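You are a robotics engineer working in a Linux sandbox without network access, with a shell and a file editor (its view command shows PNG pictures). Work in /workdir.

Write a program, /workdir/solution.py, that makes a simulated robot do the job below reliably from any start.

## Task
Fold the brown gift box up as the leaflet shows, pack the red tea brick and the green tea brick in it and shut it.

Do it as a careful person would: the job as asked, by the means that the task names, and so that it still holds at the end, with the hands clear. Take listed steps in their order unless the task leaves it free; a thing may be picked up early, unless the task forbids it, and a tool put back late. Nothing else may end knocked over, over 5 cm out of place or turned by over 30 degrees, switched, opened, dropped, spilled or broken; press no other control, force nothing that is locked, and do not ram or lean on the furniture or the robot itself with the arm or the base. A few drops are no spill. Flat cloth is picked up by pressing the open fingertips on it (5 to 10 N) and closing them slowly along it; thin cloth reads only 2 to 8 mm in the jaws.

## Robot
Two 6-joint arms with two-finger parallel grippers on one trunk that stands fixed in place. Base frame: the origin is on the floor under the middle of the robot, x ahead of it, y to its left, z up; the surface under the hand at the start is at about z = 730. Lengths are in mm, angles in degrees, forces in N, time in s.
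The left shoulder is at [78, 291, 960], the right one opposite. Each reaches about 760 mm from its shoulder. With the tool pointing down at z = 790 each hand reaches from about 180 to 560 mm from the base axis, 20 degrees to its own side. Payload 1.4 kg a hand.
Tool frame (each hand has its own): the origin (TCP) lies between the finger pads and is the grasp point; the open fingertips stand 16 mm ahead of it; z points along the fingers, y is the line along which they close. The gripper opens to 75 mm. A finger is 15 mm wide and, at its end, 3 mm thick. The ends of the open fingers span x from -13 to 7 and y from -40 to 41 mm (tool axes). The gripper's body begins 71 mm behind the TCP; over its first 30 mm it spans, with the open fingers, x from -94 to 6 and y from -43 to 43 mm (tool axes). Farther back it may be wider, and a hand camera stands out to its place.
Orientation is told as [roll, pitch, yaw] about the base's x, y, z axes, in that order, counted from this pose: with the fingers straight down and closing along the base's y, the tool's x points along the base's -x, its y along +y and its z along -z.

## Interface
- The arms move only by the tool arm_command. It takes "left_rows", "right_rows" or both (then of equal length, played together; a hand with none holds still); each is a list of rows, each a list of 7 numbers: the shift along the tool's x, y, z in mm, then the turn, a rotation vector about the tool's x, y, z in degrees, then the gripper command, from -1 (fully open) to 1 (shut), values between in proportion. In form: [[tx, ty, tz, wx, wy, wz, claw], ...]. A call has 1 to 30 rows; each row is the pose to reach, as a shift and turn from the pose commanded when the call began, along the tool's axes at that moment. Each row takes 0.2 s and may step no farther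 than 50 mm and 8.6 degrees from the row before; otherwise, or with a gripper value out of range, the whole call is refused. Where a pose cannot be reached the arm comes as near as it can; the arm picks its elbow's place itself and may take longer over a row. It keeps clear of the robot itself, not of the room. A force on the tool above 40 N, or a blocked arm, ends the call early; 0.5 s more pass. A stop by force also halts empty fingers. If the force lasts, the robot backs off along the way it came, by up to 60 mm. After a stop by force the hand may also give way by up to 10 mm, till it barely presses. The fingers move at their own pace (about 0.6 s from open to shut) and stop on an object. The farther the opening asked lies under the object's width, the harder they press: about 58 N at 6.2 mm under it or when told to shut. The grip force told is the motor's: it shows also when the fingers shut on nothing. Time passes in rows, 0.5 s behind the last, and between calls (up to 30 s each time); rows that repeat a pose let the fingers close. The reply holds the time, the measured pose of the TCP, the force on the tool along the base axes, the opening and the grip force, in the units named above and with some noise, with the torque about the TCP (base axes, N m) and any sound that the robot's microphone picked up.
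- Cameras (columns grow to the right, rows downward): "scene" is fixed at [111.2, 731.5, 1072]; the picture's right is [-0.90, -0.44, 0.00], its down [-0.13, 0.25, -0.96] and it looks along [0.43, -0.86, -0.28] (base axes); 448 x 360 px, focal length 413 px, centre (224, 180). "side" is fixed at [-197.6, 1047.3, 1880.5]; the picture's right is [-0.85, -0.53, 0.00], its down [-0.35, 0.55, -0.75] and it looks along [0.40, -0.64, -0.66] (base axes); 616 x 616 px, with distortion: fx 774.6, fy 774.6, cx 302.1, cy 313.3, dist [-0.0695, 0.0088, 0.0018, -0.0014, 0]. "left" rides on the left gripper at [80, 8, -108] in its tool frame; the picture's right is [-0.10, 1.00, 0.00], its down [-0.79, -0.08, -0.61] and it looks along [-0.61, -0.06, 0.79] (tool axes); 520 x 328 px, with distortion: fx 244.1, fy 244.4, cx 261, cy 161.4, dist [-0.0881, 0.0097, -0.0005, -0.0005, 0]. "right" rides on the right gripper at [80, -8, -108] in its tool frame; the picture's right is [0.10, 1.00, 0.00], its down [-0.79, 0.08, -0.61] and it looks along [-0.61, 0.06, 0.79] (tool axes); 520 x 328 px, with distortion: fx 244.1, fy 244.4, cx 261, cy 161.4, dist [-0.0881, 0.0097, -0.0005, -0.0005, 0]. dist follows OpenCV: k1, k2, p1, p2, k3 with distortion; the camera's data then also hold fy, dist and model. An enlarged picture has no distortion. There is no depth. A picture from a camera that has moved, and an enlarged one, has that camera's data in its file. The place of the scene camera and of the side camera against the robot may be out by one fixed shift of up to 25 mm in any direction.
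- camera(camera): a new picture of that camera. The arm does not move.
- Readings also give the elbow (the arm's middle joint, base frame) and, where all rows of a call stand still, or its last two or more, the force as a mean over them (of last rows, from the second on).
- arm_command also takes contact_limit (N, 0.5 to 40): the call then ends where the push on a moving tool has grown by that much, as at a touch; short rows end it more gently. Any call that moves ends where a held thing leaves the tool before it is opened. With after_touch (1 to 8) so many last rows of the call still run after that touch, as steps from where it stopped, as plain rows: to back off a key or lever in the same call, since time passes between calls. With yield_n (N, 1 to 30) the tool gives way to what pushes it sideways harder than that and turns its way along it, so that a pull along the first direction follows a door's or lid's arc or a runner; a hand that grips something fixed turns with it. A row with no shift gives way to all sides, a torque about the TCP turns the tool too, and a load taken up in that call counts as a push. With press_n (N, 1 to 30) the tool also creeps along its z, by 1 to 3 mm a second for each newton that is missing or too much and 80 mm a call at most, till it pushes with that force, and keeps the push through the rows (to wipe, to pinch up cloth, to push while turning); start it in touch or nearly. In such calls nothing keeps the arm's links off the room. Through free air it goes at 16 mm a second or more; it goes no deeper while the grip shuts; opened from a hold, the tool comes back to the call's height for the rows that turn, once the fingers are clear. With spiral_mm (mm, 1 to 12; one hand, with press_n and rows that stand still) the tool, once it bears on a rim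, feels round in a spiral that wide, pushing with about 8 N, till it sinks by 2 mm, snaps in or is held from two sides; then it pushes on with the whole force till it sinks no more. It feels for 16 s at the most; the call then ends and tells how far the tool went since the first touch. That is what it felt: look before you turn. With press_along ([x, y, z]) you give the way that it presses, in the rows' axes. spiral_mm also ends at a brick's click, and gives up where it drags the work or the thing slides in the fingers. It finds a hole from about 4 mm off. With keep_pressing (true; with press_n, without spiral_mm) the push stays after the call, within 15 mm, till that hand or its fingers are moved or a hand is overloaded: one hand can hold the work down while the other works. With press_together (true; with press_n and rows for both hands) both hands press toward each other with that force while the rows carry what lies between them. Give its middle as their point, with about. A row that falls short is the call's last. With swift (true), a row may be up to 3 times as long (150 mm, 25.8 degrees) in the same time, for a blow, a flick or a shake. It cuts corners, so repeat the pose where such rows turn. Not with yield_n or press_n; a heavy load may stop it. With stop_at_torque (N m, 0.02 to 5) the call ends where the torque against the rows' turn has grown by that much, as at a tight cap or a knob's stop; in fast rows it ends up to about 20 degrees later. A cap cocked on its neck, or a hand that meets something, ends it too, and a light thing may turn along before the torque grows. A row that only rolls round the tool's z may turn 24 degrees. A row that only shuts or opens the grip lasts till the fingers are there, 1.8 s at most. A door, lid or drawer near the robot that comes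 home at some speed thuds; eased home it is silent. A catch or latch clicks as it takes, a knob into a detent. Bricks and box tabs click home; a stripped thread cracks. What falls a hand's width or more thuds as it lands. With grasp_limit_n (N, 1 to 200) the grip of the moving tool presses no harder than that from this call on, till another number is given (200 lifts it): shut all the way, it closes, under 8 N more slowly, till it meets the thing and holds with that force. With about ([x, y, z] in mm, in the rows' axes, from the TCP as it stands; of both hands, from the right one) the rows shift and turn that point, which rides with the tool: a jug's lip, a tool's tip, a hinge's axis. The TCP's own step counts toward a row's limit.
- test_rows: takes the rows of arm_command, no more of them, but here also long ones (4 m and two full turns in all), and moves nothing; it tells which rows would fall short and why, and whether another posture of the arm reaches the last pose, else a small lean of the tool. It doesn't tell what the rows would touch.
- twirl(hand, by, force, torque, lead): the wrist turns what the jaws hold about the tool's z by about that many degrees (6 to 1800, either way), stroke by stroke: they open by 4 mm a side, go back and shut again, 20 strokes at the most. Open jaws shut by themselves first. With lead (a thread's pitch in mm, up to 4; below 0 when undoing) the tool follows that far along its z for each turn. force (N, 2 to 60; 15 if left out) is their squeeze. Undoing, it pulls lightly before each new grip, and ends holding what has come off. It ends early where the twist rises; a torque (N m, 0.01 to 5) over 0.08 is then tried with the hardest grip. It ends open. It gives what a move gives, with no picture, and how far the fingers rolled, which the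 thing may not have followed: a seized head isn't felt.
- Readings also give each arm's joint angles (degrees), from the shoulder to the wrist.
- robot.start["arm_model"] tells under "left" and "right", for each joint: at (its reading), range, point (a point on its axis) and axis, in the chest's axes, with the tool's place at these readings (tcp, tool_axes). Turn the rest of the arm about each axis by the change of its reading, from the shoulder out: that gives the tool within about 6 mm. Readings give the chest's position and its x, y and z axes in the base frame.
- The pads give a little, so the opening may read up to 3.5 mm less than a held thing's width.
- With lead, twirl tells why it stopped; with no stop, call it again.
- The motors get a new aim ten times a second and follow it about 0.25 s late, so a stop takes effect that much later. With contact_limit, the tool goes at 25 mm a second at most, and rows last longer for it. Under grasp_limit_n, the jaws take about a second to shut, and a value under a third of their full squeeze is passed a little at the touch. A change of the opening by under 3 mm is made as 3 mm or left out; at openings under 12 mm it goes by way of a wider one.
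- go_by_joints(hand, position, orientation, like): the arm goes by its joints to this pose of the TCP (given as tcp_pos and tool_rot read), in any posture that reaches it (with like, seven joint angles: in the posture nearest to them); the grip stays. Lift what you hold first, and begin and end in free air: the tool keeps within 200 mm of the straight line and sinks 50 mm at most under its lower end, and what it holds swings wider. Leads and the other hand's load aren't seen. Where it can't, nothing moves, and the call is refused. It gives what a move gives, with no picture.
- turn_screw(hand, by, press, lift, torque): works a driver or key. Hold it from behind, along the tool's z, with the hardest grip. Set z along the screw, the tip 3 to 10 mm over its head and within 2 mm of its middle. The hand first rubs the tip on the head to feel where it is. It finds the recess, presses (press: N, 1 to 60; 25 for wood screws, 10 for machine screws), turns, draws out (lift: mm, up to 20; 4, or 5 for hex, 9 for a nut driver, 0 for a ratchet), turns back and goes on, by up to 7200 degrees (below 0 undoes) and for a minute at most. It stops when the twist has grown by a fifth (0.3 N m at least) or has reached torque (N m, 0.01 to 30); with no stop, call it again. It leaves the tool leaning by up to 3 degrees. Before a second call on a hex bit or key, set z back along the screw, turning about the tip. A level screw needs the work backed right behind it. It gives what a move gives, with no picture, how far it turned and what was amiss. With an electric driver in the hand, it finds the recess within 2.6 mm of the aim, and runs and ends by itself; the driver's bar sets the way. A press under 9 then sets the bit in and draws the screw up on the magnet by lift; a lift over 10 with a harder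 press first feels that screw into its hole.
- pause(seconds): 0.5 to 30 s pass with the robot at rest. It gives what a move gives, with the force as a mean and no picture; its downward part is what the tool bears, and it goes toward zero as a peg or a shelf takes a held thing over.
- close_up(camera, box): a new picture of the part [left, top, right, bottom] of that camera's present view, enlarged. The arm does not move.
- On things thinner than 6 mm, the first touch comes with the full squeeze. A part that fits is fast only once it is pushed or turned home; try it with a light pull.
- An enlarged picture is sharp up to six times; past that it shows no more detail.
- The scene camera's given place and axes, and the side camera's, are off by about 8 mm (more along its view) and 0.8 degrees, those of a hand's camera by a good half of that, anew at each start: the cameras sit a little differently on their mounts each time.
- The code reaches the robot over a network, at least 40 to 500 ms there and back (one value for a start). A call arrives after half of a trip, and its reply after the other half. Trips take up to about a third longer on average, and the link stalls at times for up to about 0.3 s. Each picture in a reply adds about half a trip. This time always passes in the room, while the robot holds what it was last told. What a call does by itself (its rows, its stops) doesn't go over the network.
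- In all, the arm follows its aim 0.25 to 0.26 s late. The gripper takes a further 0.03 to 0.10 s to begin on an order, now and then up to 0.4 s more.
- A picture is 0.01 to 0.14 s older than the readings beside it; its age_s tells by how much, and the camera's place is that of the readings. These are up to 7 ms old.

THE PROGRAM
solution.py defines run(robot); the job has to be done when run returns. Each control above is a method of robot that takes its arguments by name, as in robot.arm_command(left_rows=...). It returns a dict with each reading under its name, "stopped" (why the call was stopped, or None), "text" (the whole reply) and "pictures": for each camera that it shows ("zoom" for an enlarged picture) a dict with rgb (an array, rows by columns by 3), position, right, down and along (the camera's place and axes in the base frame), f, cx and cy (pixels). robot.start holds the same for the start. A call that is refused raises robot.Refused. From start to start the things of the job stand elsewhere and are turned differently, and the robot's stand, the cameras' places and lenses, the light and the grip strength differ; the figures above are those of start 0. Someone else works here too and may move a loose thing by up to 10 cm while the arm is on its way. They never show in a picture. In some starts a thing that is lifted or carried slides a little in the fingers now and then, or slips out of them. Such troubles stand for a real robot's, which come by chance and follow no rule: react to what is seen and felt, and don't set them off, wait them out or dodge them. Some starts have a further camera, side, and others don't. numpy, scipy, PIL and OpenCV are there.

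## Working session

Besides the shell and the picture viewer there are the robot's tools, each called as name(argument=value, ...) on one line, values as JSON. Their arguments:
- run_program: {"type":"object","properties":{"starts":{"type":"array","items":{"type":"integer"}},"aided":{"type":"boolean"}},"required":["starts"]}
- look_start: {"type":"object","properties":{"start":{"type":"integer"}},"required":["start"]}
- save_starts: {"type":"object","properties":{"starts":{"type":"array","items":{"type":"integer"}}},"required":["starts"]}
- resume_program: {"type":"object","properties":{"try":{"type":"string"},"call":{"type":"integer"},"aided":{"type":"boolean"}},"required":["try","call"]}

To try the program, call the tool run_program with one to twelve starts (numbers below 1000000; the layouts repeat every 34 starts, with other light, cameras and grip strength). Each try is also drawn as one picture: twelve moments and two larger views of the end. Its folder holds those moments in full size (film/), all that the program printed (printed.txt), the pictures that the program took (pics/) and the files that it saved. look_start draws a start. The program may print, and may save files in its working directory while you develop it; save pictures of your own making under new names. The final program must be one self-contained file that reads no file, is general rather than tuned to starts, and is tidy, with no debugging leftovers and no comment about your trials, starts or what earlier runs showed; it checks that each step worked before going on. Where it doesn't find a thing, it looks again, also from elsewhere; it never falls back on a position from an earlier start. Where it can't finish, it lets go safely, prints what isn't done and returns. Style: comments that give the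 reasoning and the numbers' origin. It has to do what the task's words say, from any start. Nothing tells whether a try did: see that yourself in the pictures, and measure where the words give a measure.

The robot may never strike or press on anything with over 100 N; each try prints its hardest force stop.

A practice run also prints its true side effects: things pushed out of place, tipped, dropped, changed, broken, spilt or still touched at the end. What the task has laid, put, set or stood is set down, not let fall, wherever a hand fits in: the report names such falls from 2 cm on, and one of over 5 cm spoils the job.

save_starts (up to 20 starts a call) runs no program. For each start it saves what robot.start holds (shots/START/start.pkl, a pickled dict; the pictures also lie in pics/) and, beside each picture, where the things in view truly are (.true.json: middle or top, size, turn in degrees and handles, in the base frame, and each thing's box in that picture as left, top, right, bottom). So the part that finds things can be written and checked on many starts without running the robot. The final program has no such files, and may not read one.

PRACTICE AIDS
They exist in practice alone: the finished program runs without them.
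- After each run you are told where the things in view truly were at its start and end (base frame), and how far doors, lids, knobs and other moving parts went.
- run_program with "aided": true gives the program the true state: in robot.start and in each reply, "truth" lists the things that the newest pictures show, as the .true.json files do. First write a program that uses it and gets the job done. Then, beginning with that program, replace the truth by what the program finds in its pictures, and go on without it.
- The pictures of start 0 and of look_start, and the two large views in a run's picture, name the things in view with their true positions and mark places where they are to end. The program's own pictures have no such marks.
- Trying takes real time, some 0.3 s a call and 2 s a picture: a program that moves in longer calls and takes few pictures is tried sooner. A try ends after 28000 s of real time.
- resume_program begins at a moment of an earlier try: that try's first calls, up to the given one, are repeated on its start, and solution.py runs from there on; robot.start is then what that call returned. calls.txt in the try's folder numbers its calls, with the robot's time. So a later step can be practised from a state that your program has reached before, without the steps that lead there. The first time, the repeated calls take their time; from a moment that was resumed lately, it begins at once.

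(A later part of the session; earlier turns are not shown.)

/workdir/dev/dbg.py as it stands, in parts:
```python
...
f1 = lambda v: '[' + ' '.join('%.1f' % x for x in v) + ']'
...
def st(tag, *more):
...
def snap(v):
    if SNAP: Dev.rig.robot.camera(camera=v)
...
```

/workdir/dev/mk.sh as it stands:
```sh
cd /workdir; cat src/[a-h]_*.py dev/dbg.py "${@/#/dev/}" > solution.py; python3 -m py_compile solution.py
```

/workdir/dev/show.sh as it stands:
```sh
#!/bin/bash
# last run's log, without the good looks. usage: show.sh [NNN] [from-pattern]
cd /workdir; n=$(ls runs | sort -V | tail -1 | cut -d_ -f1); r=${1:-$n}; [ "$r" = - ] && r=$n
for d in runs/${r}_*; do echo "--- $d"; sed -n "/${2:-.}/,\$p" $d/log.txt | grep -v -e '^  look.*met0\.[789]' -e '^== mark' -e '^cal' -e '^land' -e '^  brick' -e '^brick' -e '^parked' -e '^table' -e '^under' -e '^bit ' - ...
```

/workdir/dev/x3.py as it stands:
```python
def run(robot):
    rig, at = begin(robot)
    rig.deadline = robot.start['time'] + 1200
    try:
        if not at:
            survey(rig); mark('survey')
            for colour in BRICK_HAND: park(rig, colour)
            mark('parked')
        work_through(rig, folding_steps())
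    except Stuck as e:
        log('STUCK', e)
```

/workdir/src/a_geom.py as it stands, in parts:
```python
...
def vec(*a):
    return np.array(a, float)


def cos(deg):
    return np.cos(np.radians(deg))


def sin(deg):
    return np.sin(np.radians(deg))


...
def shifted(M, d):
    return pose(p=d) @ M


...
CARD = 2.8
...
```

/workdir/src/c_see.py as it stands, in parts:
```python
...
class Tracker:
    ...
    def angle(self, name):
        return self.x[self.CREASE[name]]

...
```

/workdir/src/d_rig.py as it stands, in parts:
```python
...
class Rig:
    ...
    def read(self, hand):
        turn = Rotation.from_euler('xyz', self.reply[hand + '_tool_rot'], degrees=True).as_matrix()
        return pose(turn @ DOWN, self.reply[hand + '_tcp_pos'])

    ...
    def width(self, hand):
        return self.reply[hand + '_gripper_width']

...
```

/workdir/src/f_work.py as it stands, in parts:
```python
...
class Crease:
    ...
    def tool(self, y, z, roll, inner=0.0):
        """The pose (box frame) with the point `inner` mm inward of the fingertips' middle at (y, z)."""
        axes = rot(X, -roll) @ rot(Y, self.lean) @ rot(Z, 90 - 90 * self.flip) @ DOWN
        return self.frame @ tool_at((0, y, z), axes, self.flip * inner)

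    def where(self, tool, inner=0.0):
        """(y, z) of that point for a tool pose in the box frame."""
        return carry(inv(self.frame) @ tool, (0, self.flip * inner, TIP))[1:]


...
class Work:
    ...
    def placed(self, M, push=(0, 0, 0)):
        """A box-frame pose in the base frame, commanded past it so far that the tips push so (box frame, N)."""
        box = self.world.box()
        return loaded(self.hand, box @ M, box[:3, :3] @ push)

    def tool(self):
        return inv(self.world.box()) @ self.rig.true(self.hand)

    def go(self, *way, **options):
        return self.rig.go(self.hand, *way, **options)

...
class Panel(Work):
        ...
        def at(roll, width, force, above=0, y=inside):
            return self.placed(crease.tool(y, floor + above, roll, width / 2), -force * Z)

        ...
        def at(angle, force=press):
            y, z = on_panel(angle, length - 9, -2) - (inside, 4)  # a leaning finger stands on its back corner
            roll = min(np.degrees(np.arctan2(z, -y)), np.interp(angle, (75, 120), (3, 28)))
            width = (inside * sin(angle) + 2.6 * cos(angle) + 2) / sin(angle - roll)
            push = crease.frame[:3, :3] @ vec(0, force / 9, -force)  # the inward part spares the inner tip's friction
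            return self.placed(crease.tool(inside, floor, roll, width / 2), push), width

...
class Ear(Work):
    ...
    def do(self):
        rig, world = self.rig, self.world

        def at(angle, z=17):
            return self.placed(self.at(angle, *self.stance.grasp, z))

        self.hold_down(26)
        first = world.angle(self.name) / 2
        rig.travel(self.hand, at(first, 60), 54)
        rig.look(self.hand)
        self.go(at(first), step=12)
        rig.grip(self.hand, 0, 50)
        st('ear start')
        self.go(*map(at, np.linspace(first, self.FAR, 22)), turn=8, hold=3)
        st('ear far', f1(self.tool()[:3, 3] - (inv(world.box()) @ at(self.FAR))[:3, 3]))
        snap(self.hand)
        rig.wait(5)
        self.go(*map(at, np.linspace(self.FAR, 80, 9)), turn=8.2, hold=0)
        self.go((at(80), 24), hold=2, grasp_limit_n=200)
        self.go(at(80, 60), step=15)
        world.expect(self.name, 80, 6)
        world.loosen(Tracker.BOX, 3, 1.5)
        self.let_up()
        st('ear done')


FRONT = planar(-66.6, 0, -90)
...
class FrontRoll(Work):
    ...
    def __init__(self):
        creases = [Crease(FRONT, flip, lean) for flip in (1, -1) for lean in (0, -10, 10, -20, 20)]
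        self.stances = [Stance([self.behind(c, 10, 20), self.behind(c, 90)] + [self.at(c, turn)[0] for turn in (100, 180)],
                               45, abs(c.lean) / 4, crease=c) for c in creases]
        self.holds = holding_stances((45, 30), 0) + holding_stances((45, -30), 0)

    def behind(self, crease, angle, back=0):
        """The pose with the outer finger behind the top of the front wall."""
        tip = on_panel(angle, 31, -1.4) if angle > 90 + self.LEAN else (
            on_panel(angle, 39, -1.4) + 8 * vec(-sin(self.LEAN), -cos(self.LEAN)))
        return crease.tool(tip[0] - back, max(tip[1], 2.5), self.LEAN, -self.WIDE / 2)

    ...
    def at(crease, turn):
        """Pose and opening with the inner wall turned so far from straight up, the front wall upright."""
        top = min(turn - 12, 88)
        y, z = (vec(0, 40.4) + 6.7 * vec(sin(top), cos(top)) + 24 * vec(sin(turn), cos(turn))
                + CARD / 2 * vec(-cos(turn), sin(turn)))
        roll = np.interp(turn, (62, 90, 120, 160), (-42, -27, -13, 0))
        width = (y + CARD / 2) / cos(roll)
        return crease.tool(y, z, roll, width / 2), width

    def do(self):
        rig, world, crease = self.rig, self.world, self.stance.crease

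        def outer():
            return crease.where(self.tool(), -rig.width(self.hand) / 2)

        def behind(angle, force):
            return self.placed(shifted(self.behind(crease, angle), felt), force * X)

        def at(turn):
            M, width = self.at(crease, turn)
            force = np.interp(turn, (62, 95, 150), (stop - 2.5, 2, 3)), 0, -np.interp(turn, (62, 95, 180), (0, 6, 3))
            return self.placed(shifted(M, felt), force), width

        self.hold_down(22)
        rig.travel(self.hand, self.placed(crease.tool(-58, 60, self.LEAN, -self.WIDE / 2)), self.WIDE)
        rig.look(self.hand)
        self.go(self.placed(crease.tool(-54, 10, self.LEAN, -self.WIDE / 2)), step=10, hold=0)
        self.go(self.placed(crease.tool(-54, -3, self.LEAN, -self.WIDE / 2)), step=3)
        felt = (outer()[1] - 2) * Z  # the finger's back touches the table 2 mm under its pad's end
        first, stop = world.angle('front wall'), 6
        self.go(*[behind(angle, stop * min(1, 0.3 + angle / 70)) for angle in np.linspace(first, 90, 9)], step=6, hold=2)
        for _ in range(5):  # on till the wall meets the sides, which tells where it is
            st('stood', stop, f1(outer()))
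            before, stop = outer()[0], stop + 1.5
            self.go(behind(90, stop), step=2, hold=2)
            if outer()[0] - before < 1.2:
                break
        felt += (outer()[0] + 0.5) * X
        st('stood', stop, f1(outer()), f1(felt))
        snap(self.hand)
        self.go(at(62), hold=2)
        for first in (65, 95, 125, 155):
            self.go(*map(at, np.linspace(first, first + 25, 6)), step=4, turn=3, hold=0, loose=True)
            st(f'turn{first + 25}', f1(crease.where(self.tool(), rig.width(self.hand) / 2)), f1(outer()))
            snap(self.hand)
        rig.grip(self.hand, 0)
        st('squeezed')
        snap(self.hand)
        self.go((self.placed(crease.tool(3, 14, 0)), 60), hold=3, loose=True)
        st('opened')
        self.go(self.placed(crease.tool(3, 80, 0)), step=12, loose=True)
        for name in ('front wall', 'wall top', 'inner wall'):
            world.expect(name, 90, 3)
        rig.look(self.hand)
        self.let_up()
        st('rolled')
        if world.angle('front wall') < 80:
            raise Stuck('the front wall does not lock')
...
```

resume_program(try="029_start0", call=210, aided=true)

```text
start 0: the program ran to its end; ended at 634 s after 51 calls; force stops 0; side effects: none; picture: runs/031_start0/film.png
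truly, at the start (base frame, mm): brown gift box middle [387.0, 59.0, 731.0], turned -91.0 degrees; red tea brick middle [427.0, 240.0, 741.0], turned -72.0 degrees; brown gift box inside top [389.0, 59.0, 733.0], turned -91.0 degrees; green tea brick middle [433.0, -203.0, 741.0], turned 52.0 degrees; brown gift box right front ear middle [298.0, -41.0, 731.0], turned to -0.0 degrees (shut 90.0, open 0.0); brown gift box right side middle [385.0, -43.0, 731.0], turned to 0.0 degrees (shut 90.0, open 0.0); brown gift box front wall middle [301.0, 60.0, 731.0], turned to -0.0 degrees (shut 90.0, open 0.0); brown gift box wall top middle [278.0, 61.0, 731.0], turned to -0.0 degrees (shut 90.0, open 0.0); brown gift box right back ear middle [471.0, -44.0, 731.0], turned to 0.0 degrees (shut 90.0, open 0.0); brown gift box inner wall middle [255.0, 61.0, 731.0], turned to 0.0 degrees (shut 90.0, open 0.0); brown gift box left front ear middle [301.0, 161.0, 731.0], turned to -0.0 degrees (shut 90.0, open 0.0); brown gift box back wall middle [473.0, 57.0, 731.0], turned to -0.0 degrees (shut 90.0, open 0.0); brown gift box left side middle [389.0, 160.0, 731.0], turned to 0.0 degrees (shut 90.0, open 0.0); brown gift box right lid wing middle [555.0, -36.0, 731.0], turned to 0.0 degrees (shut 90.0, open 0.0); brown gift box lid middle [554.0, 55.0, 731.0], turned to 0.0 degrees (shut 90.0, open 0.0); brown gift box left back ear middle [474.0, 158.0, 731.0], turned to 0.0 degrees (shut 90.0, open 0.0)
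truly, at the end (base frame, mm): brown gift box middle [424.0, 96.0, 731.0], turned -179.0 degrees; red tea brick middle [400.0, 428.0, 741.0], turned -70.0 degrees; brown gift box inside top [424.0, 94.0, 733.0], turned -179.0 degrees; green tea brick middle [401.0, -427.0, 741.0], turned 69.0 degrees; brown gift box inner wall middle [423.0, 182.0, 777.0], turned to 69.1 degrees (shut 90.0, open 0.0); brown gift box wall top middle [422.0, 194.0, 760.0], turned to 24.1 degrees (shut 90.0, open 0.0); brown gift box front wall middle [423.0, 178.0, 744.0], turned to 39.6 degrees (shut 90.0, open 0.0); brown gift box back wall middle [425.0, 10.0, 732.0], turned to 0.0 degrees (shut 90.0, open 0.0); brown gift box right back ear middle [338.0, 10.0, 751.0], turned to -11.6 degrees (shut 90.0, open 0.0); brown gift box right side middle [341.0, 95.0, 751.0], turned to 86.7 degrees (shut 90.0, open 0.0); brown gift box right front ear middle [364.0, 162.0, 752.0], turned to 82.1 degrees (shut 90.0, open 0.0); brown gift box left front ear middle [482.0, 163.0, 752.0], turned to 82.2 degrees (shut 90.0, open 0.0); brown gift box left side middle [506.0, 97.0, 751.0], turned to 86.3 degrees (shut 90.0, open 0.0); brown gift box left back ear middle [512.0, 12.0, 751.0], turned to -10.8 degrees (shut 90.0, open 0.0); brown gift box lid middle [426.0, -71.0, 732.0], turned to -0.0 degrees (shut 90.0, open 0.0); brown gift box right lid wing middle [334.0, -75.0, 732.0], turned to 0.2 degrees (shut 90.0, open 0.0)
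truly, parts that move: brown gift box right front ear turns from 90 (shut) to 0 (open) degrees: -0 at the start, -0 to 100.9 on the way, 82.1 at the end; brown gift box right side turns from 90 (shut) to 0 (open) degrees: 0 at the start, 0 to 92.4 on the way, 86.7 at the end; brown gift box front wall turns from 90 (shut) to 0 (open) degrees: -0 at the start, -0.2 to 74.7 on the way, 39.6 at the end; brown gift box wall top turns from 90 (shut) to 0 (open) degrees: -0 at the start, -0 to 94.4 on the way, 24.1 at the end; brown gift box right back ear turns from 90 (shut) to 0 (open) degrees: 0 at the start, -11.6 to 0 on the way, -11.6 at the end; brown gift box inner wall turns from 90 (shut) to 0 (open) degrees: 0 at the start, 0 to 117.5 on the way, 69.1 at the end; brown gift box left front ear turns from 90 (shut) to 0 (open) degrees: -0 at the start, -0 to 100.9 on the way, 82.2 at the end; brown gift box back wall turns from 90 (shut) to 0 (open) degrees: -0 at the start, -0 to 2.5 on the way, 0 at the end
```

```bash
cd /workdir; bash dev/show.sh - . 130
```

```text
--- runs/031_start0
resumed /workdir/runs/030_start0/marks.pkl inner wall
WORK front wall left 13
  CHEAT box [424 84 -89]
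hold c216 r:F[5 0 19] B[425 98]-88 RFE=81 RS=87 RBE=-12 IW=15 LFE=81 LS=87 LBE=-11
  look left c218 met0.69 box[423.4 88.6 -88.3] err[-1.6 -9.2 5.0 0.4 2.6 2.1]
ploughed c221 l:F[-4 1 -1] w36.1 g1 r:F[5 1 19] B[425 99]-88 IW=16
raised c222 l:F[-5 1 3] w36.1 g0 r:F[5 1 19] B[424 99]-88 RFE=83 RS=85 FW=51 WT=12 IW=33 LFE=83 LS=85
deep c223 l:F[-4 0 1] w22.3 g1 r:F[4 0 19] B[424 99]-88 RFE=82 FW=42 WT=2 IW=17
bent c224 l:F[-2 2 22] w22.2 g3 r:F[4 0 18] B[424 99]-88 FW=0 WT=49 IW=35 [-20.6 3.7]
clamped c226 l:F[-1 2 19] w2.9 g58 r:F[5 1 20] B[424 99]-88 WT=76 IW=16 [-37.3 4.3]
creased c227 l:F[0 2 18] w2.7 g58 r:F[4 1 19] B[424 99]-88 WT=94 IW=18 [-35.2 4.9]
  look left c232 met0.53 box[423.4 88.6 -88.5] err[1.0 -7.9 2.6 0.6 2.9 2.3]
front up c233 l:F[0 1 0] w36.4 g0 r:F[-1 0 -1] B[424 98]-88 FW=13 WT=53 IW=14
WORK tabs left 14
hold c239 r:F[5 -2 20] B[424 98]-88
stood c244 l:F[-8 1 0] w64.3 g2 r:F[4 -1 20] B[424 99]-88 RFE=85 RS=84 FW=66 LFE=85 LS=83 6 [-7.5 27.3]
stood c245 l:F[-6 1 0] w64.3 g2 r:F[5 -1 20] B[424 99]-88 FW=69 7.5 [-6.4 27.8] [-5.9 -0.0 -0.0]
turn90 c248 l:F[-5 1 6] w37.9 g18 r:F[5 0 21] B[425 97]-89 FW=57 WT=24 IW=92 LFE=86 BW=1 [23.3 41.1] [-10.5 24.1]
turn120 c250 l:F[-4 -1 10] w35.1 g43 r:F[4 0 20] B[425 97]-89 RFE=96 RS=91 FW=65 WT=8 IW=115 LFE=96 LS=91 [26.4 33.0] [-7.7 24.7]
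turn150 c252 l:F[-7 -2 18] w34.9 g56 r:F[4 0 20] B[425 97]-89 RFE=101 RS=92 FW=72 WT=6 IW=117 LFE=101 LS=92 [29.0 29.1] [-5.7 25.2]
turn180 c254 l:F[0 2 23] w34.9 g57 r:F[4 0 20] B[425 97]-89 FW=75 [28.4 27.3] [-6.4 24.9]
squeezed c256 l:F[0 2 23] w34.9 g57 r:F[4 0 20] B[425 97]-89
opened c258 l:F[-1 -1 1] w59.8 g0 r:F[4 -1 20] B[425 97]-89 RFE=83 RS=87 FW=43 WT=23 IW=69 LFE=83 LS=87
rolled c261 l:F[0 -1 0] w59.8 g0 r:F[0 0 -1] B[424 96]-89 RFE=82 FW=40 WT=24 BW=0 LS=86
STUCK the front wall does not lock
```

```bash
cd /workdir; python3 - <<'E'
p='src/f_work.py'; s=open(p).read()
a=s.index("        first, stop = world.angle('front wall'), 6"); b=s.index("        snap(self.hand)\n        self.go(at(62), hold=2)")
s=s[:a]+'''        first = world.angle('front wall')
        self.go(*[behind(angle, stop * angle / 90) for angle in np.linspace(first, 90, 9)], step=6, hold=4)
        st('stood', stop, f1(outer()), f1(felt))
'''+s[b:]
s=s.replace("force = np.interp(turn, (62, 95, 150), (stop - 2.5, 2, 3))","force = np.interp(turn, (62, 95, 150), (stop - 2, 8, 6))")
s=s.replace("""        rig, world, crease = self.rig, self.world, self.stance.crease

        def outer():""","""        rig, world, crease, stop = self.rig, self.world, self.stance.crease, 15

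        def outer():""")
s=s.replace("        self.go(at(62), hold=2)\n","        self.go(at(62), hold=2)\n        st('ready', f1(crease.where(self.tool(), rig.width(self.hand) / 2)), f1(outer()))\n")
open(p,'w').write(s)
E
bash dev/mk.sh x3.py; grep mark runs/031_start0/log.txt
```

```text
resumed /workdir/runs/030_start0/marks.pkl inner wall
== mark front wall call 233
```

resume_program(try="031_start0", call=233, aided=true)

```text
start 0: the program ran to its end; ended at 636 s after 28 calls; force stops 0; side effects: none; picture: runs/032_start0/film.png
truly, at the start (base frame, mm): brown gift box middle [387.0, 59.0, 731.0], turned -91.0 degrees; red tea brick middle [427.0, 240.0, 741.0], turned -72.0 degrees; brown gift box inside top [389.0, 59.0, 733.0], turned -91.0 degrees; green tea brick middle [433.0, -203.0, 741.0], turned 52.0 degrees; brown gift box right front ear middle [298.0, -41.0, 731.0], turned to -0.0 degrees (shut 90.0, open 0.0); brown gift box right side middle [385.0, -43.0, 731.0], turned to 0.0 degrees (shut 90.0, open 0.0); brown gift box front wall middle [301.0, 60.0, 731.0], turned to -0.0 degrees (shut 90.0, open 0.0); brown gift box wall top middle [278.0, 61.0, 731.0], turned to -0.0 degrees (shut 90.0, open 0.0); brown gift box right back ear middle [471.0, -44.0, 731.0], turned to 0.0 degrees (shut 90.0, open 0.0); brown gift box inner wall middle [255.0, 61.0, 731.0], turned to 0.0 degrees (shut 90.0, open 0.0); brown gift box left front ear middle [301.0, 161.0, 731.0], turned to -0.0 degrees (shut 90.0, open 0.0); brown gift box back wall middle [473.0, 57.0, 731.0], turned to -0.0 degrees (shut 90.0, open 0.0); brown gift box left side middle [389.0, 160.0, 731.0], turned to 0.0 degrees (shut 90.0, open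 0.0); brown gift box right lid wing middle [555.0, -36.0, 731.0], turned to 0.0 degrees (shut 90.0, open 0.0); brown gift box lid middle [554.0, 55.0, 731.0], turned to 0.0 degrees (shut 90.0, open 0.0); brown gift box left back ear middle [474.0, 158.0, 731.0], turned to 0.0 degrees (shut 90.0, open 0.0)
truly, at the end (base frame, mm): brown gift box middle [424.0, 96.0, 731.0], turned -179.0 degrees; red tea brick middle [400.0, 428.0, 741.0], turned -70.0 degrees; brown gift box inside top [424.0, 95.0, 733.0], turned -179.0 degrees; green tea brick middle [401.0, -427.0, 741.0], turned 69.0 degrees; brown gift box inner wall middle [423.0, 170.0, 781.0], turned to 30.2 degrees (shut 90.0, open 0.0); brown gift box wall top middle [423.0, 186.0, 766.0], turned to 57.1 degrees (shut 90.0, open 0.0); brown gift box front wall middle [423.0, 175.0, 747.0], turned to 52.1 degrees (shut 90.0, open 0.0); brown gift box right back ear middle [338.0, 10.0, 751.0], turned to -11.6 degrees (shut 90.0, open 0.0); brown gift box back wall middle [425.0, 10.0, 731.0], turned to 0.0 degrees (shut 90.0, open 0.0); brown gift box right side middle [341.0, 95.0, 751.0], turned to 87.2 degrees (shut 90.0, open 0.0); brown gift box right front ear middle [365.0, 161.0, 752.0], turned to 84.7 degrees (shut 90.0, open 0.0); brown gift box left front ear middle [481.0, 163.0, 752.0], turned to 84.4 degrees (shut 90.0, open 0.0); brown gift box left side middle [506.0, 97.0, 751.0], turned to 86.8 degrees (shut 90.0, open 0.0); brown gift box left back ear middle [512.0, 12.0, 751.0], turned to -10.8 degrees (shut 90.0, open 0.0); brown gift box lid middle [426.0, -71.0, 732.0], turned to -0.0 degrees (shut 90.0, open 0.0); brown gift box right lid wing middle [335.0, -75.0, 732.0], turned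 to 0.2 degrees (shut 90.0, open 0.0)
truly, parts that move: brown gift box right front ear turns from 90 (shut) to 0 (open) degrees: -0 at the start, -0 to 99.3 on the way, 84.7 at the end; brown gift box right side turns from 90 (shut) to 0 (open) degrees: 0 at the start, 0 to 90.5 on the way, 87.2 at the end; brown gift box front wall turns from 90 (shut) to 0 (open) degrees: -0 at the start, -0.2 to 91.3 on the way, 52.1 at the end; brown gift box wall top turns from 90 (shut) to 0 (open) degrees: -0 at the start, -0 to 98 on the way, 57.1 at the end; brown gift box right back ear turns from 90 (shut) to 0 (open) degrees: 0 at the start, -11.6 to 0 on the way, -11.6 at the end; brown gift box inner wall turns from 90 (shut) to 0 (open) degrees: 0 at the start, 0 to 57.5 on the way, 30.2 at the end; brown gift box left front ear turns from 90 (shut) to 0 (open) degrees: -0 at the start, -0 to 99.3 on the way, 84.4 at the end; brown gift box back wall turns from 90 (shut) to 0 (open) degrees: -0 at the start, -0 to 1.4 on the way, 0 at the end
```

```bash
cd /workdir; bash dev/show.sh - . 130
```

```text
--- runs/032_start0
resumed /workdir/runs/031_start0/marks.pkl front wall
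WORK tabs left 14
hold c239 r:F[4 -1 21] B[424 98]-88 RFE=82 RS=85 FW=13 WT=53 RBE=-12 IW=14 LFE=82 LS=84 LBE=-11
stood c244 l:F[-8 2 -2] w64.5 g3 r:F[4 -1 21] B[424 99]-88 RFE=96 RS=84 FW=91 WT=50 LFE=96 LS=83 15 [3.5 31.5] [-0.0 -0.0 -0.1]
ready c246 l:F[-4 0 -1] w36.9 g3 r:F[5 0 20] B[425 97]-89 tilt1 WT=54 IW=16 LFE=96 BW=1 [31.8 57.7] [4.1 33.4]
turn90 c247 l:F[-7 1 6] w36.8 g1 r:F[4 -1 20] B[425 97]-89 RFE=99 WT=66 IW=28 LFE=99 [37.1 45.8] [4.8 28.1]
  # 249 ['stopped in row 6 (left hand): the held thing left the tool; 
turn120 c250 l:F[-5 -1 6] w29.2 g2 r:F[5 -1 26] B[425 97]-89 RFE=95 RS=88 WT=84 IW=39 LFE=95 BW=0 LS=88 [33.6 31.9] [5.3 24.8]
turn150 c252 l:F[-5 0 10] w22.1 g4 r:F[4 -1 25] B[425 97]-89 RFE=93 RS=90 WT=98 IW=47 LFE=93 LS=90 [27.6 24.9] [5.6 23.0]
turn180 c254 l:F[-4 0 15] w17.6 g58 r:F[6 -1 25] B[425 97]-89 RFE=90 FW=90 IW=56 LFE=90 [22.6 23.1] [5.1 22.3]
squeezed c256 l:F[-4 1 15] w17.2 g58 r:F[5 -1 24] B[425 97]-89 FW=89 IW=57
opened c258 l:F[0 0 1] w60.4 g0 r:F[6 -1 25] B[425 97]-89 RFE=85 RS=87 FW=52 WT=57 IW=30 LFE=84 LS=87
rolled c261 l:F[0 2 -1] w60.4 g0 r:F[-1 0 -1] B[424 96]-89
STUCK the front wall does not lock
```

```bash
cd /workdir; python3 - <<'E'
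p='src/f_work.py'; s=open(p).read()
s=s.replace("+ 24 * vec(sin(turn), cos(turn))","+ np.interp(turn, (90, 135), (25, 30)) * vec(sin(turn), cos(turn))")
s=s.replace("roll = np.interp(turn, (62, 90, 120, 160), (-42, -27, -13, 0))","roll = np.interp(turn, (62, 90, 135), (-42, -27, -6))")
s=s.replace("[self.at(c, turn)[0] for turn in (100, 180)]","[self.at(c, 100)[0], c.tool(4, 3, 0)]")
a=s.index("        for first in (65, 95, 125, 155):"); b=s.index("        st('opened')")
s=s[:a]+'''        for first in (65, 105):
            self.go(*map(at, np.linspace(first, first + 30, 6)), step=4, turn=3, hold=0, loose=True)
            st(f'turn{first + 30}', f1(crease.where(self.tool(), rig.width(self.hand) / 2)), f1(outer()))

        def down(width, force):
            return self.placed(shifted(crease.tool(-1.4, CARD, 0, -width / 2), felt), (6, 0, -force))

        self.go((down(30, 8), 30), step=3, hold=2, loose=True)
        st('down', f1(crease.where(self.tool(), rig.width(self.hand) / 2)), f1(outer()))
        snap(self.hand)
        self.go(down(30, 3), (down(26, 3), 0), down(9, 3), step=2.5, hold=5, grasp_limit_n=50)
        st('squeezed', f1(outer()))
        snap(self.hand)
        self.go((down(9, 3), 14), hold=3, loose=True, grasp_limit_n=200)
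        st('eased')
        self.go((self.placed(crease.tool(3, 14, 0)), 50), hold=3, loose=True)
'''+s[b:]
open(p,'w').write(s)
E
bash dev/mk.sh x3.py
```

```text
(no output)
```

resume_program(try="031_start0", call=233, aided=true)

```text
start 0: the program ran to its end; ended at 1323 s after 301 calls; force stops 1, the hardest at 42 N; side effects: none; picture: runs/033_start0/film.png
truly, at the start (base frame, mm): brown gift box middle [387.0, 59.0, 731.0], turned -91.0 degrees; red tea brick middle [427.0, 240.0, 741.0], turned -72.0 degrees; brown gift box inside top [389.0, 59.0, 733.0], turned -91.0 degrees; green tea brick middle [433.0, -203.0, 741.0], turned 52.0 degrees; brown gift box right front ear middle [298.0, -41.0, 731.0], turned to -0.0 degrees (shut 90.0, open 0.0); brown gift box right side middle [385.0, -43.0, 731.0], turned to 0.0 degrees (shut 90.0, open 0.0); brown gift box front wall middle [301.0, 60.0, 731.0], turned to -0.0 degrees (shut 90.0, open 0.0); brown gift box wall top middle [278.0, 61.0, 731.0], turned to -0.0 degrees (shut 90.0, open 0.0); brown gift box right back ear middle [471.0, -44.0, 731.0], turned to 0.0 degrees (shut 90.0, open 0.0); brown gift box inner wall middle [255.0, 61.0, 731.0], turned to 0.0 degrees (shut 90.0, open 0.0); brown gift box left front ear middle [301.0, 161.0, 731.0], turned to -0.0 degrees (shut 90.0, open 0.0); brown gift box back wall middle [473.0, 57.0, 731.0], turned to -0.0 degrees (shut 90.0, open 0.0); brown gift box left side middle [389.0, 160.0, 731.0], turned to 0.0 degrees (shut 90.0, open 0.0); brown gift box right lid wing middle [555.0, -36.0, 731.0], turned to 0.0 degrees (shut 90.0, open 0.0); brown gift box lid middle [554.0, 55.0, 731.0], turned to 0.0 degrees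 (shut 90.0, open 0.0); brown gift box left back ear middle [474.0, 158.0, 731.0], turned to 0.0 degrees (shut 90.0, open 0.0)
truly, at the end (base frame, mm): brown gift box middle [303.0, -34.0, 731.0], turned -150.0 degrees; red tea brick middle [336.0, -23.0, 744.0], turned -151.0 degrees; brown gift box inside top [304.0, -36.0, 733.0], turned -150.0 degrees; green tea brick middle [272.0, -59.0, 744.0], turned 29.0 degrees; brown gift box wall top middle [272.0, 21.0, 771.0], turned to 81.2 degrees (shut 90.0, open 0.0); brown gift box inner wall middle [274.0, 18.0, 752.0], turned to 97.6 degrees (shut 90.0, open 0.0); brown gift box front wall middle [270.0, 24.0, 751.0], turned to 89.3 degrees (shut 90.0, open 0.0); brown gift box right front ear middle [222.0, -8.0, 752.0], turned to 89.5 degrees (shut 90.0, open 0.0); brown gift box left front ear middle [322.0, 49.0, 752.0], turned to 89.5 degrees (shut 90.0, open 0.0); brown gift box right side middle [232.0, -75.0, 751.0], turned to 88.4 degrees (shut 90.0, open 0.0); brown gift box left side middle [375.0, 6.0, 751.0], turned to 88.4 degrees (shut 90.0, open 0.0); brown gift box left back ear middle [389.0, -63.0, 751.0], turned to 80.3 degrees (shut 90.0, open 0.0); brown gift box right back ear middle [283.0, -140.0, 751.0], turned to 34.3 degrees (shut 90.0, open 0.0); brown gift box back wall middle [346.0, -109.0, 731.0], turned to 0.0 degrees (shut 90.0, open 0.0); brown gift box lid middle [381.0, -172.0, 764.0], turned to 31.9 degrees (shut 90.0, open 0.0); brown gift box right lid wing middle [313.0, -205.0, 778.0], turned to 95.1 degrees (shut 90.0, open 0.0)
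truly, parts that move: brown gift box right front ear turns from 90 (shut) to 0 (open) degrees: -0 at the start, -0 to 99.4 on the way, 89.5 at the end; brown gift box right side turns from 90 (shut) to 0 (open) degrees: 0 at the start, 0 to 91.7 on the way, 88.4 at the end; brown gift box front wall turns from 90 (shut) to 0 (open) degrees: -0 at the start, -0 to 91.3 on the way, 89.3 at the end; brown gift box wall top turns from 90 (shut) to 0 (open) degrees: -0 at the start, -0 to 97.7 on the way, 81.2 at the end; brown gift box right back ear turns from 90 (shut) to 0 (open) degrees: 0 at the start, -11.6 to 138.3 on the way, 34.3 at the end; brown gift box inner wall turns from 90 (shut) to 0 (open) degrees: 0 at the start, 0 to 105 on the way, 97.6 at the end; brown gift box left front ear turns from 90 (shut) to 0 (open) degrees: -0 at the start, -0 to 99.4 on the way, 89.5 at the end; brown gift box back wall turns from 90 (shut) to 0 (open) degrees: -0 at the start, -1.7 to 4.7 on the way, 0 at the end
```

```bash
cd /workdir; bash dev/show.sh - . 130
```

```text
--- runs/033_start0
resumed /workdir/runs/031_start0/marks.pkl front wall
WORK tabs left 14
hold c239 r:F[4 0 20] B[424 98]-88 RFE=82 RS=85 FW=13 WT=53 RBE=-12 IW=14 LFE=82 LS=84 LBE=-11
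stood c244 l:F[-7 2 -1] w64.5 g2 r:F[5 0 19] B[423 99]-88 RFE=96 RS=83 FW=91 WT=50 LFE=96 LS=83 15 [3.7 31.9] [0.0 0.0 0.4]
ready c246 l:F[-5 -1 1] w37.8 g1 r:F[5 1 18] B[424 98]-89 tilt1 RFE=97 WT=53 IW=15 LFE=97 BW=2 [32.5 59.2] [4.4 34.0]
turn95 c247 l:F[-7 2 9] w37.6 g1 r:F[5 1 19] B[424 98]-89 RFE=99 WT=64 IW=33 LFE=99 BW=1 [38.2 44.0] [4.6 27.3]
  # 248 ['stopped in row 7 (left hand): the held thing left the tool; 
turn135 c249 l:F[-4 -1 7] w29.8 g2 r:F[7 0 24] B[424 98]-89 RFE=94 RS=90 WT=93 IW=42 LFE=94 LS=90 [34.7 23.1] [5.1 19.5]
down c250 l:F[-4 -1 11] w29.8 g1 r:F[6 0 22] B[424 98]-89 RFE=92 RS=90 WT=98 IW=49 LFE=92 LS=90 [35.2 5.6] [5.4 4.8]
squeezed c252 l:F[-5 0 8] w9.4 g43 r:F[5 0 22] B[424 98]-89 RFE=90 RS=89 FW=90 WT=75 IW=105 LFE=90 LS=89 [5.5 6.0]
eased c254 l:F[-4 0 6] w13.9 g0 r:F[5 1 22] B[424 98]-89 FW=90 IW=104
opened c255 l:F[0 1 -1] w49.9 g0 r:F[5 1 22] B[424 98]-89 WT=78 IW=101
rolled c258 l:F[0 1 0] w49.9 g0 r:F[0 1 -1] B[424 98]-89 WT=79 IW=100
WORK right back ear left 12
hold c265 r:F[1 2 23] B[424 98]-89 WT=80 IW=99
  look left c267 met0.66 box[423.2 88.0 -88.2] err[-1.5 2.4 0.1 2.3 1.0 4.0]
  # 269 ['heard: click, click']
ear start c269 l:F[-1 -1 0] w1.9 g58 r:F[1 2 24] B[424 98]-89 RS=90 WT=81 RBE=-6 IW=98
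ear far c270 l:F[0 1 1] w1.9 g58 r:F[1 2 24] B[424 98]-89 RBE=138 BW=0 [-4.0 -2.0 -0.7]
ear done c276 l:F[-1 0 -2] w24.0 g0 r:F[0 3 0] B[424 97]-89 RBE=80 BW=-1 LID=1
move left 7 [484 -40] 105
moved c285 l:F[0 1 -1] w30.0 g0 B[506 90]-139 RBE=34 BW=0
move left 12 [484 -40] 105
moved c293 l:F[2 1 -1] w30.0 g0 B[541 12]158
move right 21 [484 -40] 105
moved c302 r:F[0 0 -1] w30.0 g0 B[481 -32]105
WORK left back ear right 12
hold c308 l:F[1 -2 23] B[481 -32]105
ear start c312 l:F[1 -3 23] r:F[0 -1 2] w1.9 g58 B[481 -32]105 LS=90 LBE=-6
ear far c313 l:F[1 -3 23] r:F[-1 -2 5] w1.9 g58 B[481 -32]105 tilt1 BW=1 LBE=139 [-2.7 2.1 -2.0]
ear done c319 l:F[0 0 -1] r:F[0 0 0] w24.0 g0 B[481 -32]105 BW=0 LBE=80
WORK lid flap left 11
rolled c329 l:F[-1 0 29] w35.1 g13 B[480 -30]105 LF=33 [6.7 2.7]
pinch top c330 l:F[-3 -1 24] w27.0 g8 B[480 -31]105 LF=43 [-0.7 4.2]
pinched c332 l:F[-1 -1 -1] w48.4 g0 B[480 -31]105 LF=16 True
swung c344 l:F[1 2 3] w1.9 g38 B[474 -30]104 LF=122
bitten c347 l:F[-1 0 -1] w29.8 g0 B[476 -29]105 LF=69
over c358 l:F[2 -1 30] w29.1 g0 B[476 -28]105 LF=172 in51 w30 [50.0 -1.2]
held c359 l:F[2 0 30] w29.2 g0 B[476 -28]105
squeezed c361 l:F[0 0 -2] w75.0 g0 B[476 -30]105 LF=103
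WORK left lid wing left 6
rolled c370 l:F[-1 1 22] w36.8 g9 B[476 -29]105 LLW=36 [9.2 0.0]
pinch top c371 l:F[1 2 16] w26.7 g17 B[477 -30]104 LLW=43 [2.1 -0.4]
pinched c373 l:F[-1 -1 0] w49.4 g0 B[475 -30]104 LLW=18 True
swung c385 l:F[1 2 1] w2.1 g41 B[482 -30]105 LLW=120
bitten c388 l:F[0 -1 -1] w30.0 g0 B[462 -28]104 LLW=68
  CHEAT box [482 -35 106]
over c399 l:F[-2 1 25] w29.7 g0 B[461 -28]104 LLW=164 in51 w31 [49.6 -1.9]
held c400 l:F[-3 1 24] w29.7 g0 B[461 -28]104
squeezed c402 l:F[0 0 -1] w74.8 g0 B[462 -27]104 LLW=98
move right 21 [304 -80] -45
  CHEAT box [299 -83 -44]
moved c413 r:F[-1 0 0] w30.0 g0 B[300 -65]-45
WORK right lid wing right 11
rolled c422 r:F[2 2 26] w37.2 g9 B[300 -65]-45 RLW=36 [7.7 3.3]
pinch top c423 r:F[-2 0 15] B[304 -66]-46 RLW=17 [-0.6 3.6]
pinched c425 r:F[0 2 -1] w49.6 g0 B[306 -68]-46 False
  # 430 ['stopped in row 6 (right hand): the force on the tool passed its limit at 42 N 
swung c437 r:F[-1 0 4] w2.4 g57 B[308 -63]-46 RLW=108
bitten c440 r:F[0 0 0] w29.8 g0 B[297 -70]-46 RLW=61
over c452 r:F[3 0 24] w29.8 g0 B[297 -71]-46 RLW=159 in50 w29 [45.4 -1.0]
held c453 r:F[3 0 23] w29.8 g0 B[297 -71]-46
squeezed c455 r:F[1 1 -2] w74.8 g0 B[297 -70]-46 RLW=95
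move left 21 [304 -40] -60
moved c465 l:F[1 0 0] w30.0 g0 B[302 -33]-60
WORK back wall right 8
hold c470 l:F[-1 -2 19] B[302 -33]-60
flap c474 l:F[-3 -2 16] r:F[0 0 2] w2.1 g58 B[302 -33]-60 LF=93
lifted c475 l:F[-2 -2 16] r:F[0 0 -4] w2.1 g58 B[302 -33]-60 RS=88 RBE=34 BW=5 LID=49 LF=59
let go c479 l:F[-2 -2 16] r:F[0 1 -1] w40.0 g0 B[303 -35]-61 BW=0 LID=21 LF=84
stands c482 l:F[-2 -1 16] r:F[0 2 0] w0.0 g43 B[303 -34]-60 LID=30
back up c486 l:F[1 1 -1] r:F[0 0 0] w0.0 g44 B[303 -34]-60 LF=94
WORK red tea brick left 15
over box c494 l:F[-2 0 0] w47.5 g33 B[303 -34]-60
set down c496 l:F[1 0 11] w47.5 g33 B[303 -34]-60
packed c498 l:F[0 0 -1] w57.4 g0 B[303 -34]-60
WORK green tea brick right 15
  # 504 ["right hand out of reach, approached as far as the arm can: row 17 (row 17: the arm would meet the robot's body; short by 9.0 mm an
over box c505 r:F[1 2 -2] w47.7 g35 B[303 -34]-60
set down c507 r:F[3 -1 9] w47.7 g34 B[303 -34]-60
packed c509 r:F[0 0 -2] w57.8 g0 B[303 -34]-60
WORK lid right 12
hold c514 l:F[-4 -1 10] B[303 -34]-60 RFE=91
leaning c517 l:F[-3 -1 7] r:F[0 0 0] w0.0 g44 B[303 -34]-60 FW=90 LFE=91 LID=32
shut156 c520 r:F[0 -1 1] B[303 -34]-60 RFE=90 FW=89 LFE=90
shut166 c523 r:F[0 -1 0] B[303 -34]-60
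shut174 c526 r:F[1 0 0] B[303 -34]-60
shut184 c529 r:F[0 0 0] B[303 -34]-60
pressed c532 r:F[0 0 1] B[303 -34]-60
shut c534 r:F[-1 1 -1] B[303 -34]-60
```

View /workdir/runs/033_start0/film.png

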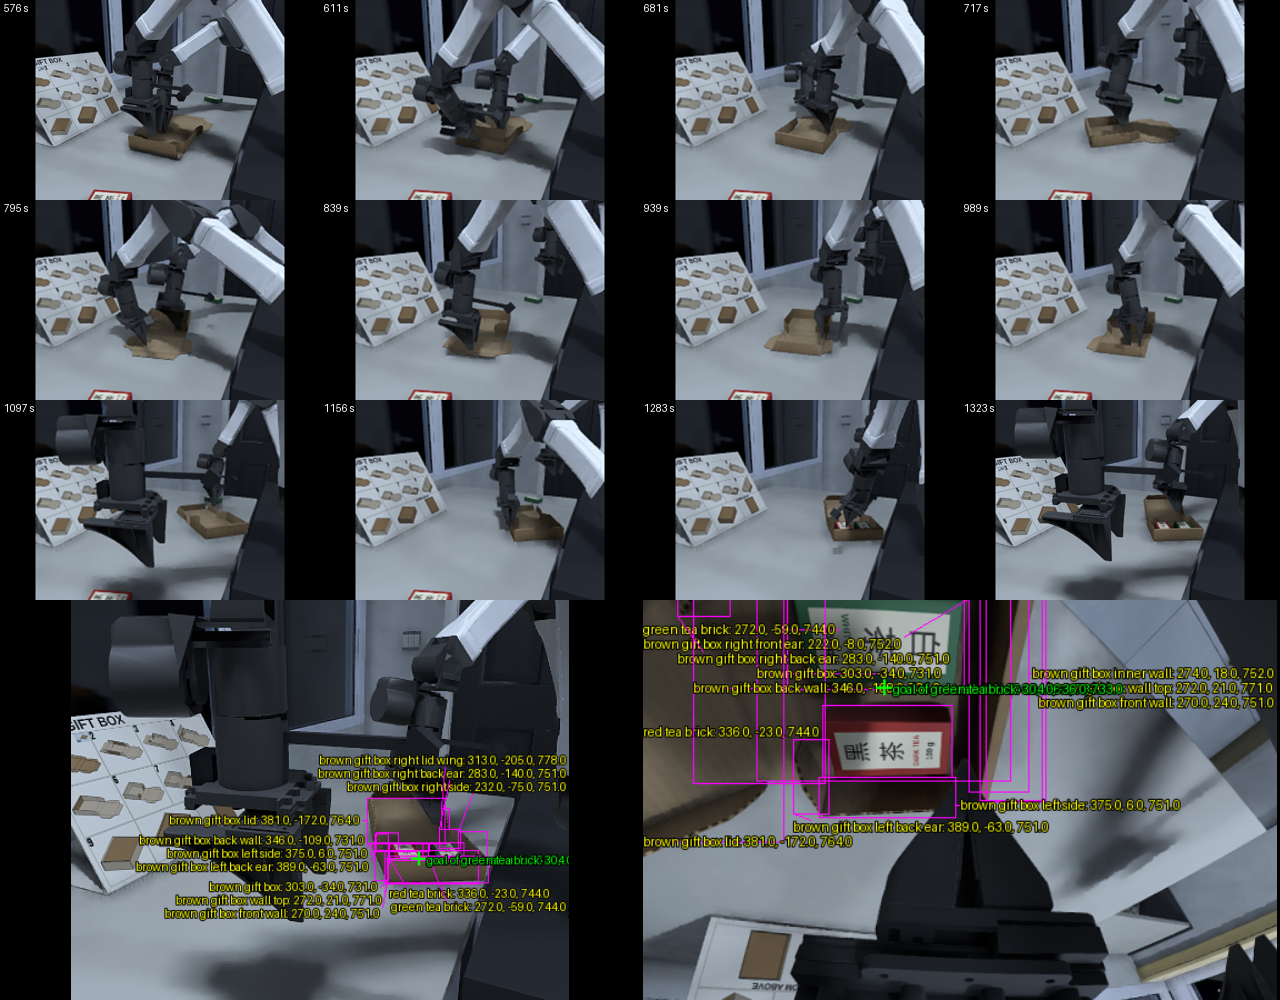

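```bash
cd /workdir
grep -n -A8 'pinched c425' runs/033_start0/log.txt | cut -c1-330; grep -e '# 504' runs/033_start0/log.txt | cut -c1-300; grep -e mark runs/033_start0/log.txt | tr '\n' ';'; awk '{print $1,$2,$4}' runs/033_start0/calls.txt | sed -n '258,345p' | tr '\n' ';'
```

```text
112:pinched c425 t1068 r:F[0 2 -1] w49.6 g0 B[306 -68]-46 False
113-  look right c426 met0.86 box[303.1 -79.8 -45.1] err[-0.2 -9.9 3.4 -0.3 0.9 0.8]
114-  look right c428 met0.83 box[303.1 -79.7 -45.1] err[0.1 -10.4 3.5 0.1 0.7 1.0]
115-  # 430 ['stopped in row 6 (right hand): the force on the tool passed its limit at 42 N (the readings are from after the stop); the commanded pose is now the measured one']
116-table c430 t1076 r:F[1 -3 3] w21.8 g0 B[306 -68]-46 [-45.3 6.3]
117-under c434 t1083 r:F[-0 -1 1] w21.8 g0 B[306 -68]-46 [-26.3 8.5] [-26.8 7.7] [3.8 -1.2 -2.7]
118-bit c435 t1085 r:F[-0 -1 3] w3.4 g58 B[314 -60]-46 RLW=23
119-swung c437 t1094 r:F[-1 -0 4] w2.4 g57 B[308 -63]-46 RLW=108
120-bitten c440 t1100 r:F[-0 0 -0] w29.8 g0 B[297 -70]-46 RLW=61
  # 504 ["right hand out of reach, approached as far as the arm can: row 17 (row 17: the arm would meet the robot's body; short by 9.0 mm and 1.0 degrees)"]
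resumed /workdir/runs/031_start0/marks.pkl front wall;== mark tabs call 258;== mark right back ear call 276;== mark moved call 302;== mark left back ear call 319;== mark lid flap call 362;== mark left lid wing call 403;== mark moved call 413;== mark right lid wing call 456;== mark moved call 465;== mark back wall call 486;== mark red tea brick call 498;== mark green tea brick call 509;== mark lid call 534;258 636.9 arm_command;259 640.1 arm_command;260 644.6 arm_command;261 648.6 arm_command;262 649.0 camera;263 651.0 arm_command;264 653.9 arm_command;265 655.4 arm_command;266 659.9 arm_command;267 660.3 camera;268 662.5 arm_command;269 665.7 arm_command;270 671.6 arm_command;271 672.0 camera;272 678.0 pause;273 680.7 arm_command;274 682.4 arm_command;275 684.1 arm_command;276 686.4 arm_command;277 691.5 arm_command;278 695.2 arm_command;279 695.5 camera;280 697.9 arm_command;281 701.0 arm_command;282 706.1 arm_command;283 707.8 arm_command;284 709.7 arm_command;285 710.1 camera;286 716.6 arm_command;287 716.9 camera;288 719.3 arm_command;289 722.2 arm_command;290 728.2 arm_command;291 729.8 arm_command;292 731.7 arm_command;293 732.2 camera;294 736.7 arm_command;295 740.8 arm_command;296 741.1 camera;297 743.5 arm_command;298 746.2 arm_command;299 751.6 arm_command;300 753.3 arm_command;301 755.2 arm_command;302 755.6 camera;303 759.7 arm_command;304 763.2 arm_command;305 763.6 camera;306 765.5 arm_command;307 768.4 arm_command;308 769.9 arm_command;309 774.6 arm_command;310 775.0 camera;311 777.2 arm_command;312 780.3 arm_command;313 786.2 arm_command;314 786.6 camera;315 792.7 pause;316 795.4 arm_command;317 797.1 arm_command;318 798.8 arm_command;319 801.0 arm_command;320 804.6 arm_command;321 808.8 arm_command;322 812.0 arm_command;323 812.3 camera;324 814.5 arm_command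;325 815.8 arm_command;326 817.1 arm_command;327 819.0 arm_command;328 821.5 arm_command;329 830.5 arm_command;330 834.8 arm_command;331 836.5 arm_command;332 838.7 arm_command;333 839.1 camera;334 841.6 arm_command;335 842.0 camera;336 843.8 arm_command;337 845.9 arm_command;338 848.1 arm_command;339 849.5 arm_command;340 850.9 arm_command;341 853.4 arm_command;342 855.7 arm_command;343 862.5 arm_command;344 864.5 arm_command;345 868.0 arm_command;
```

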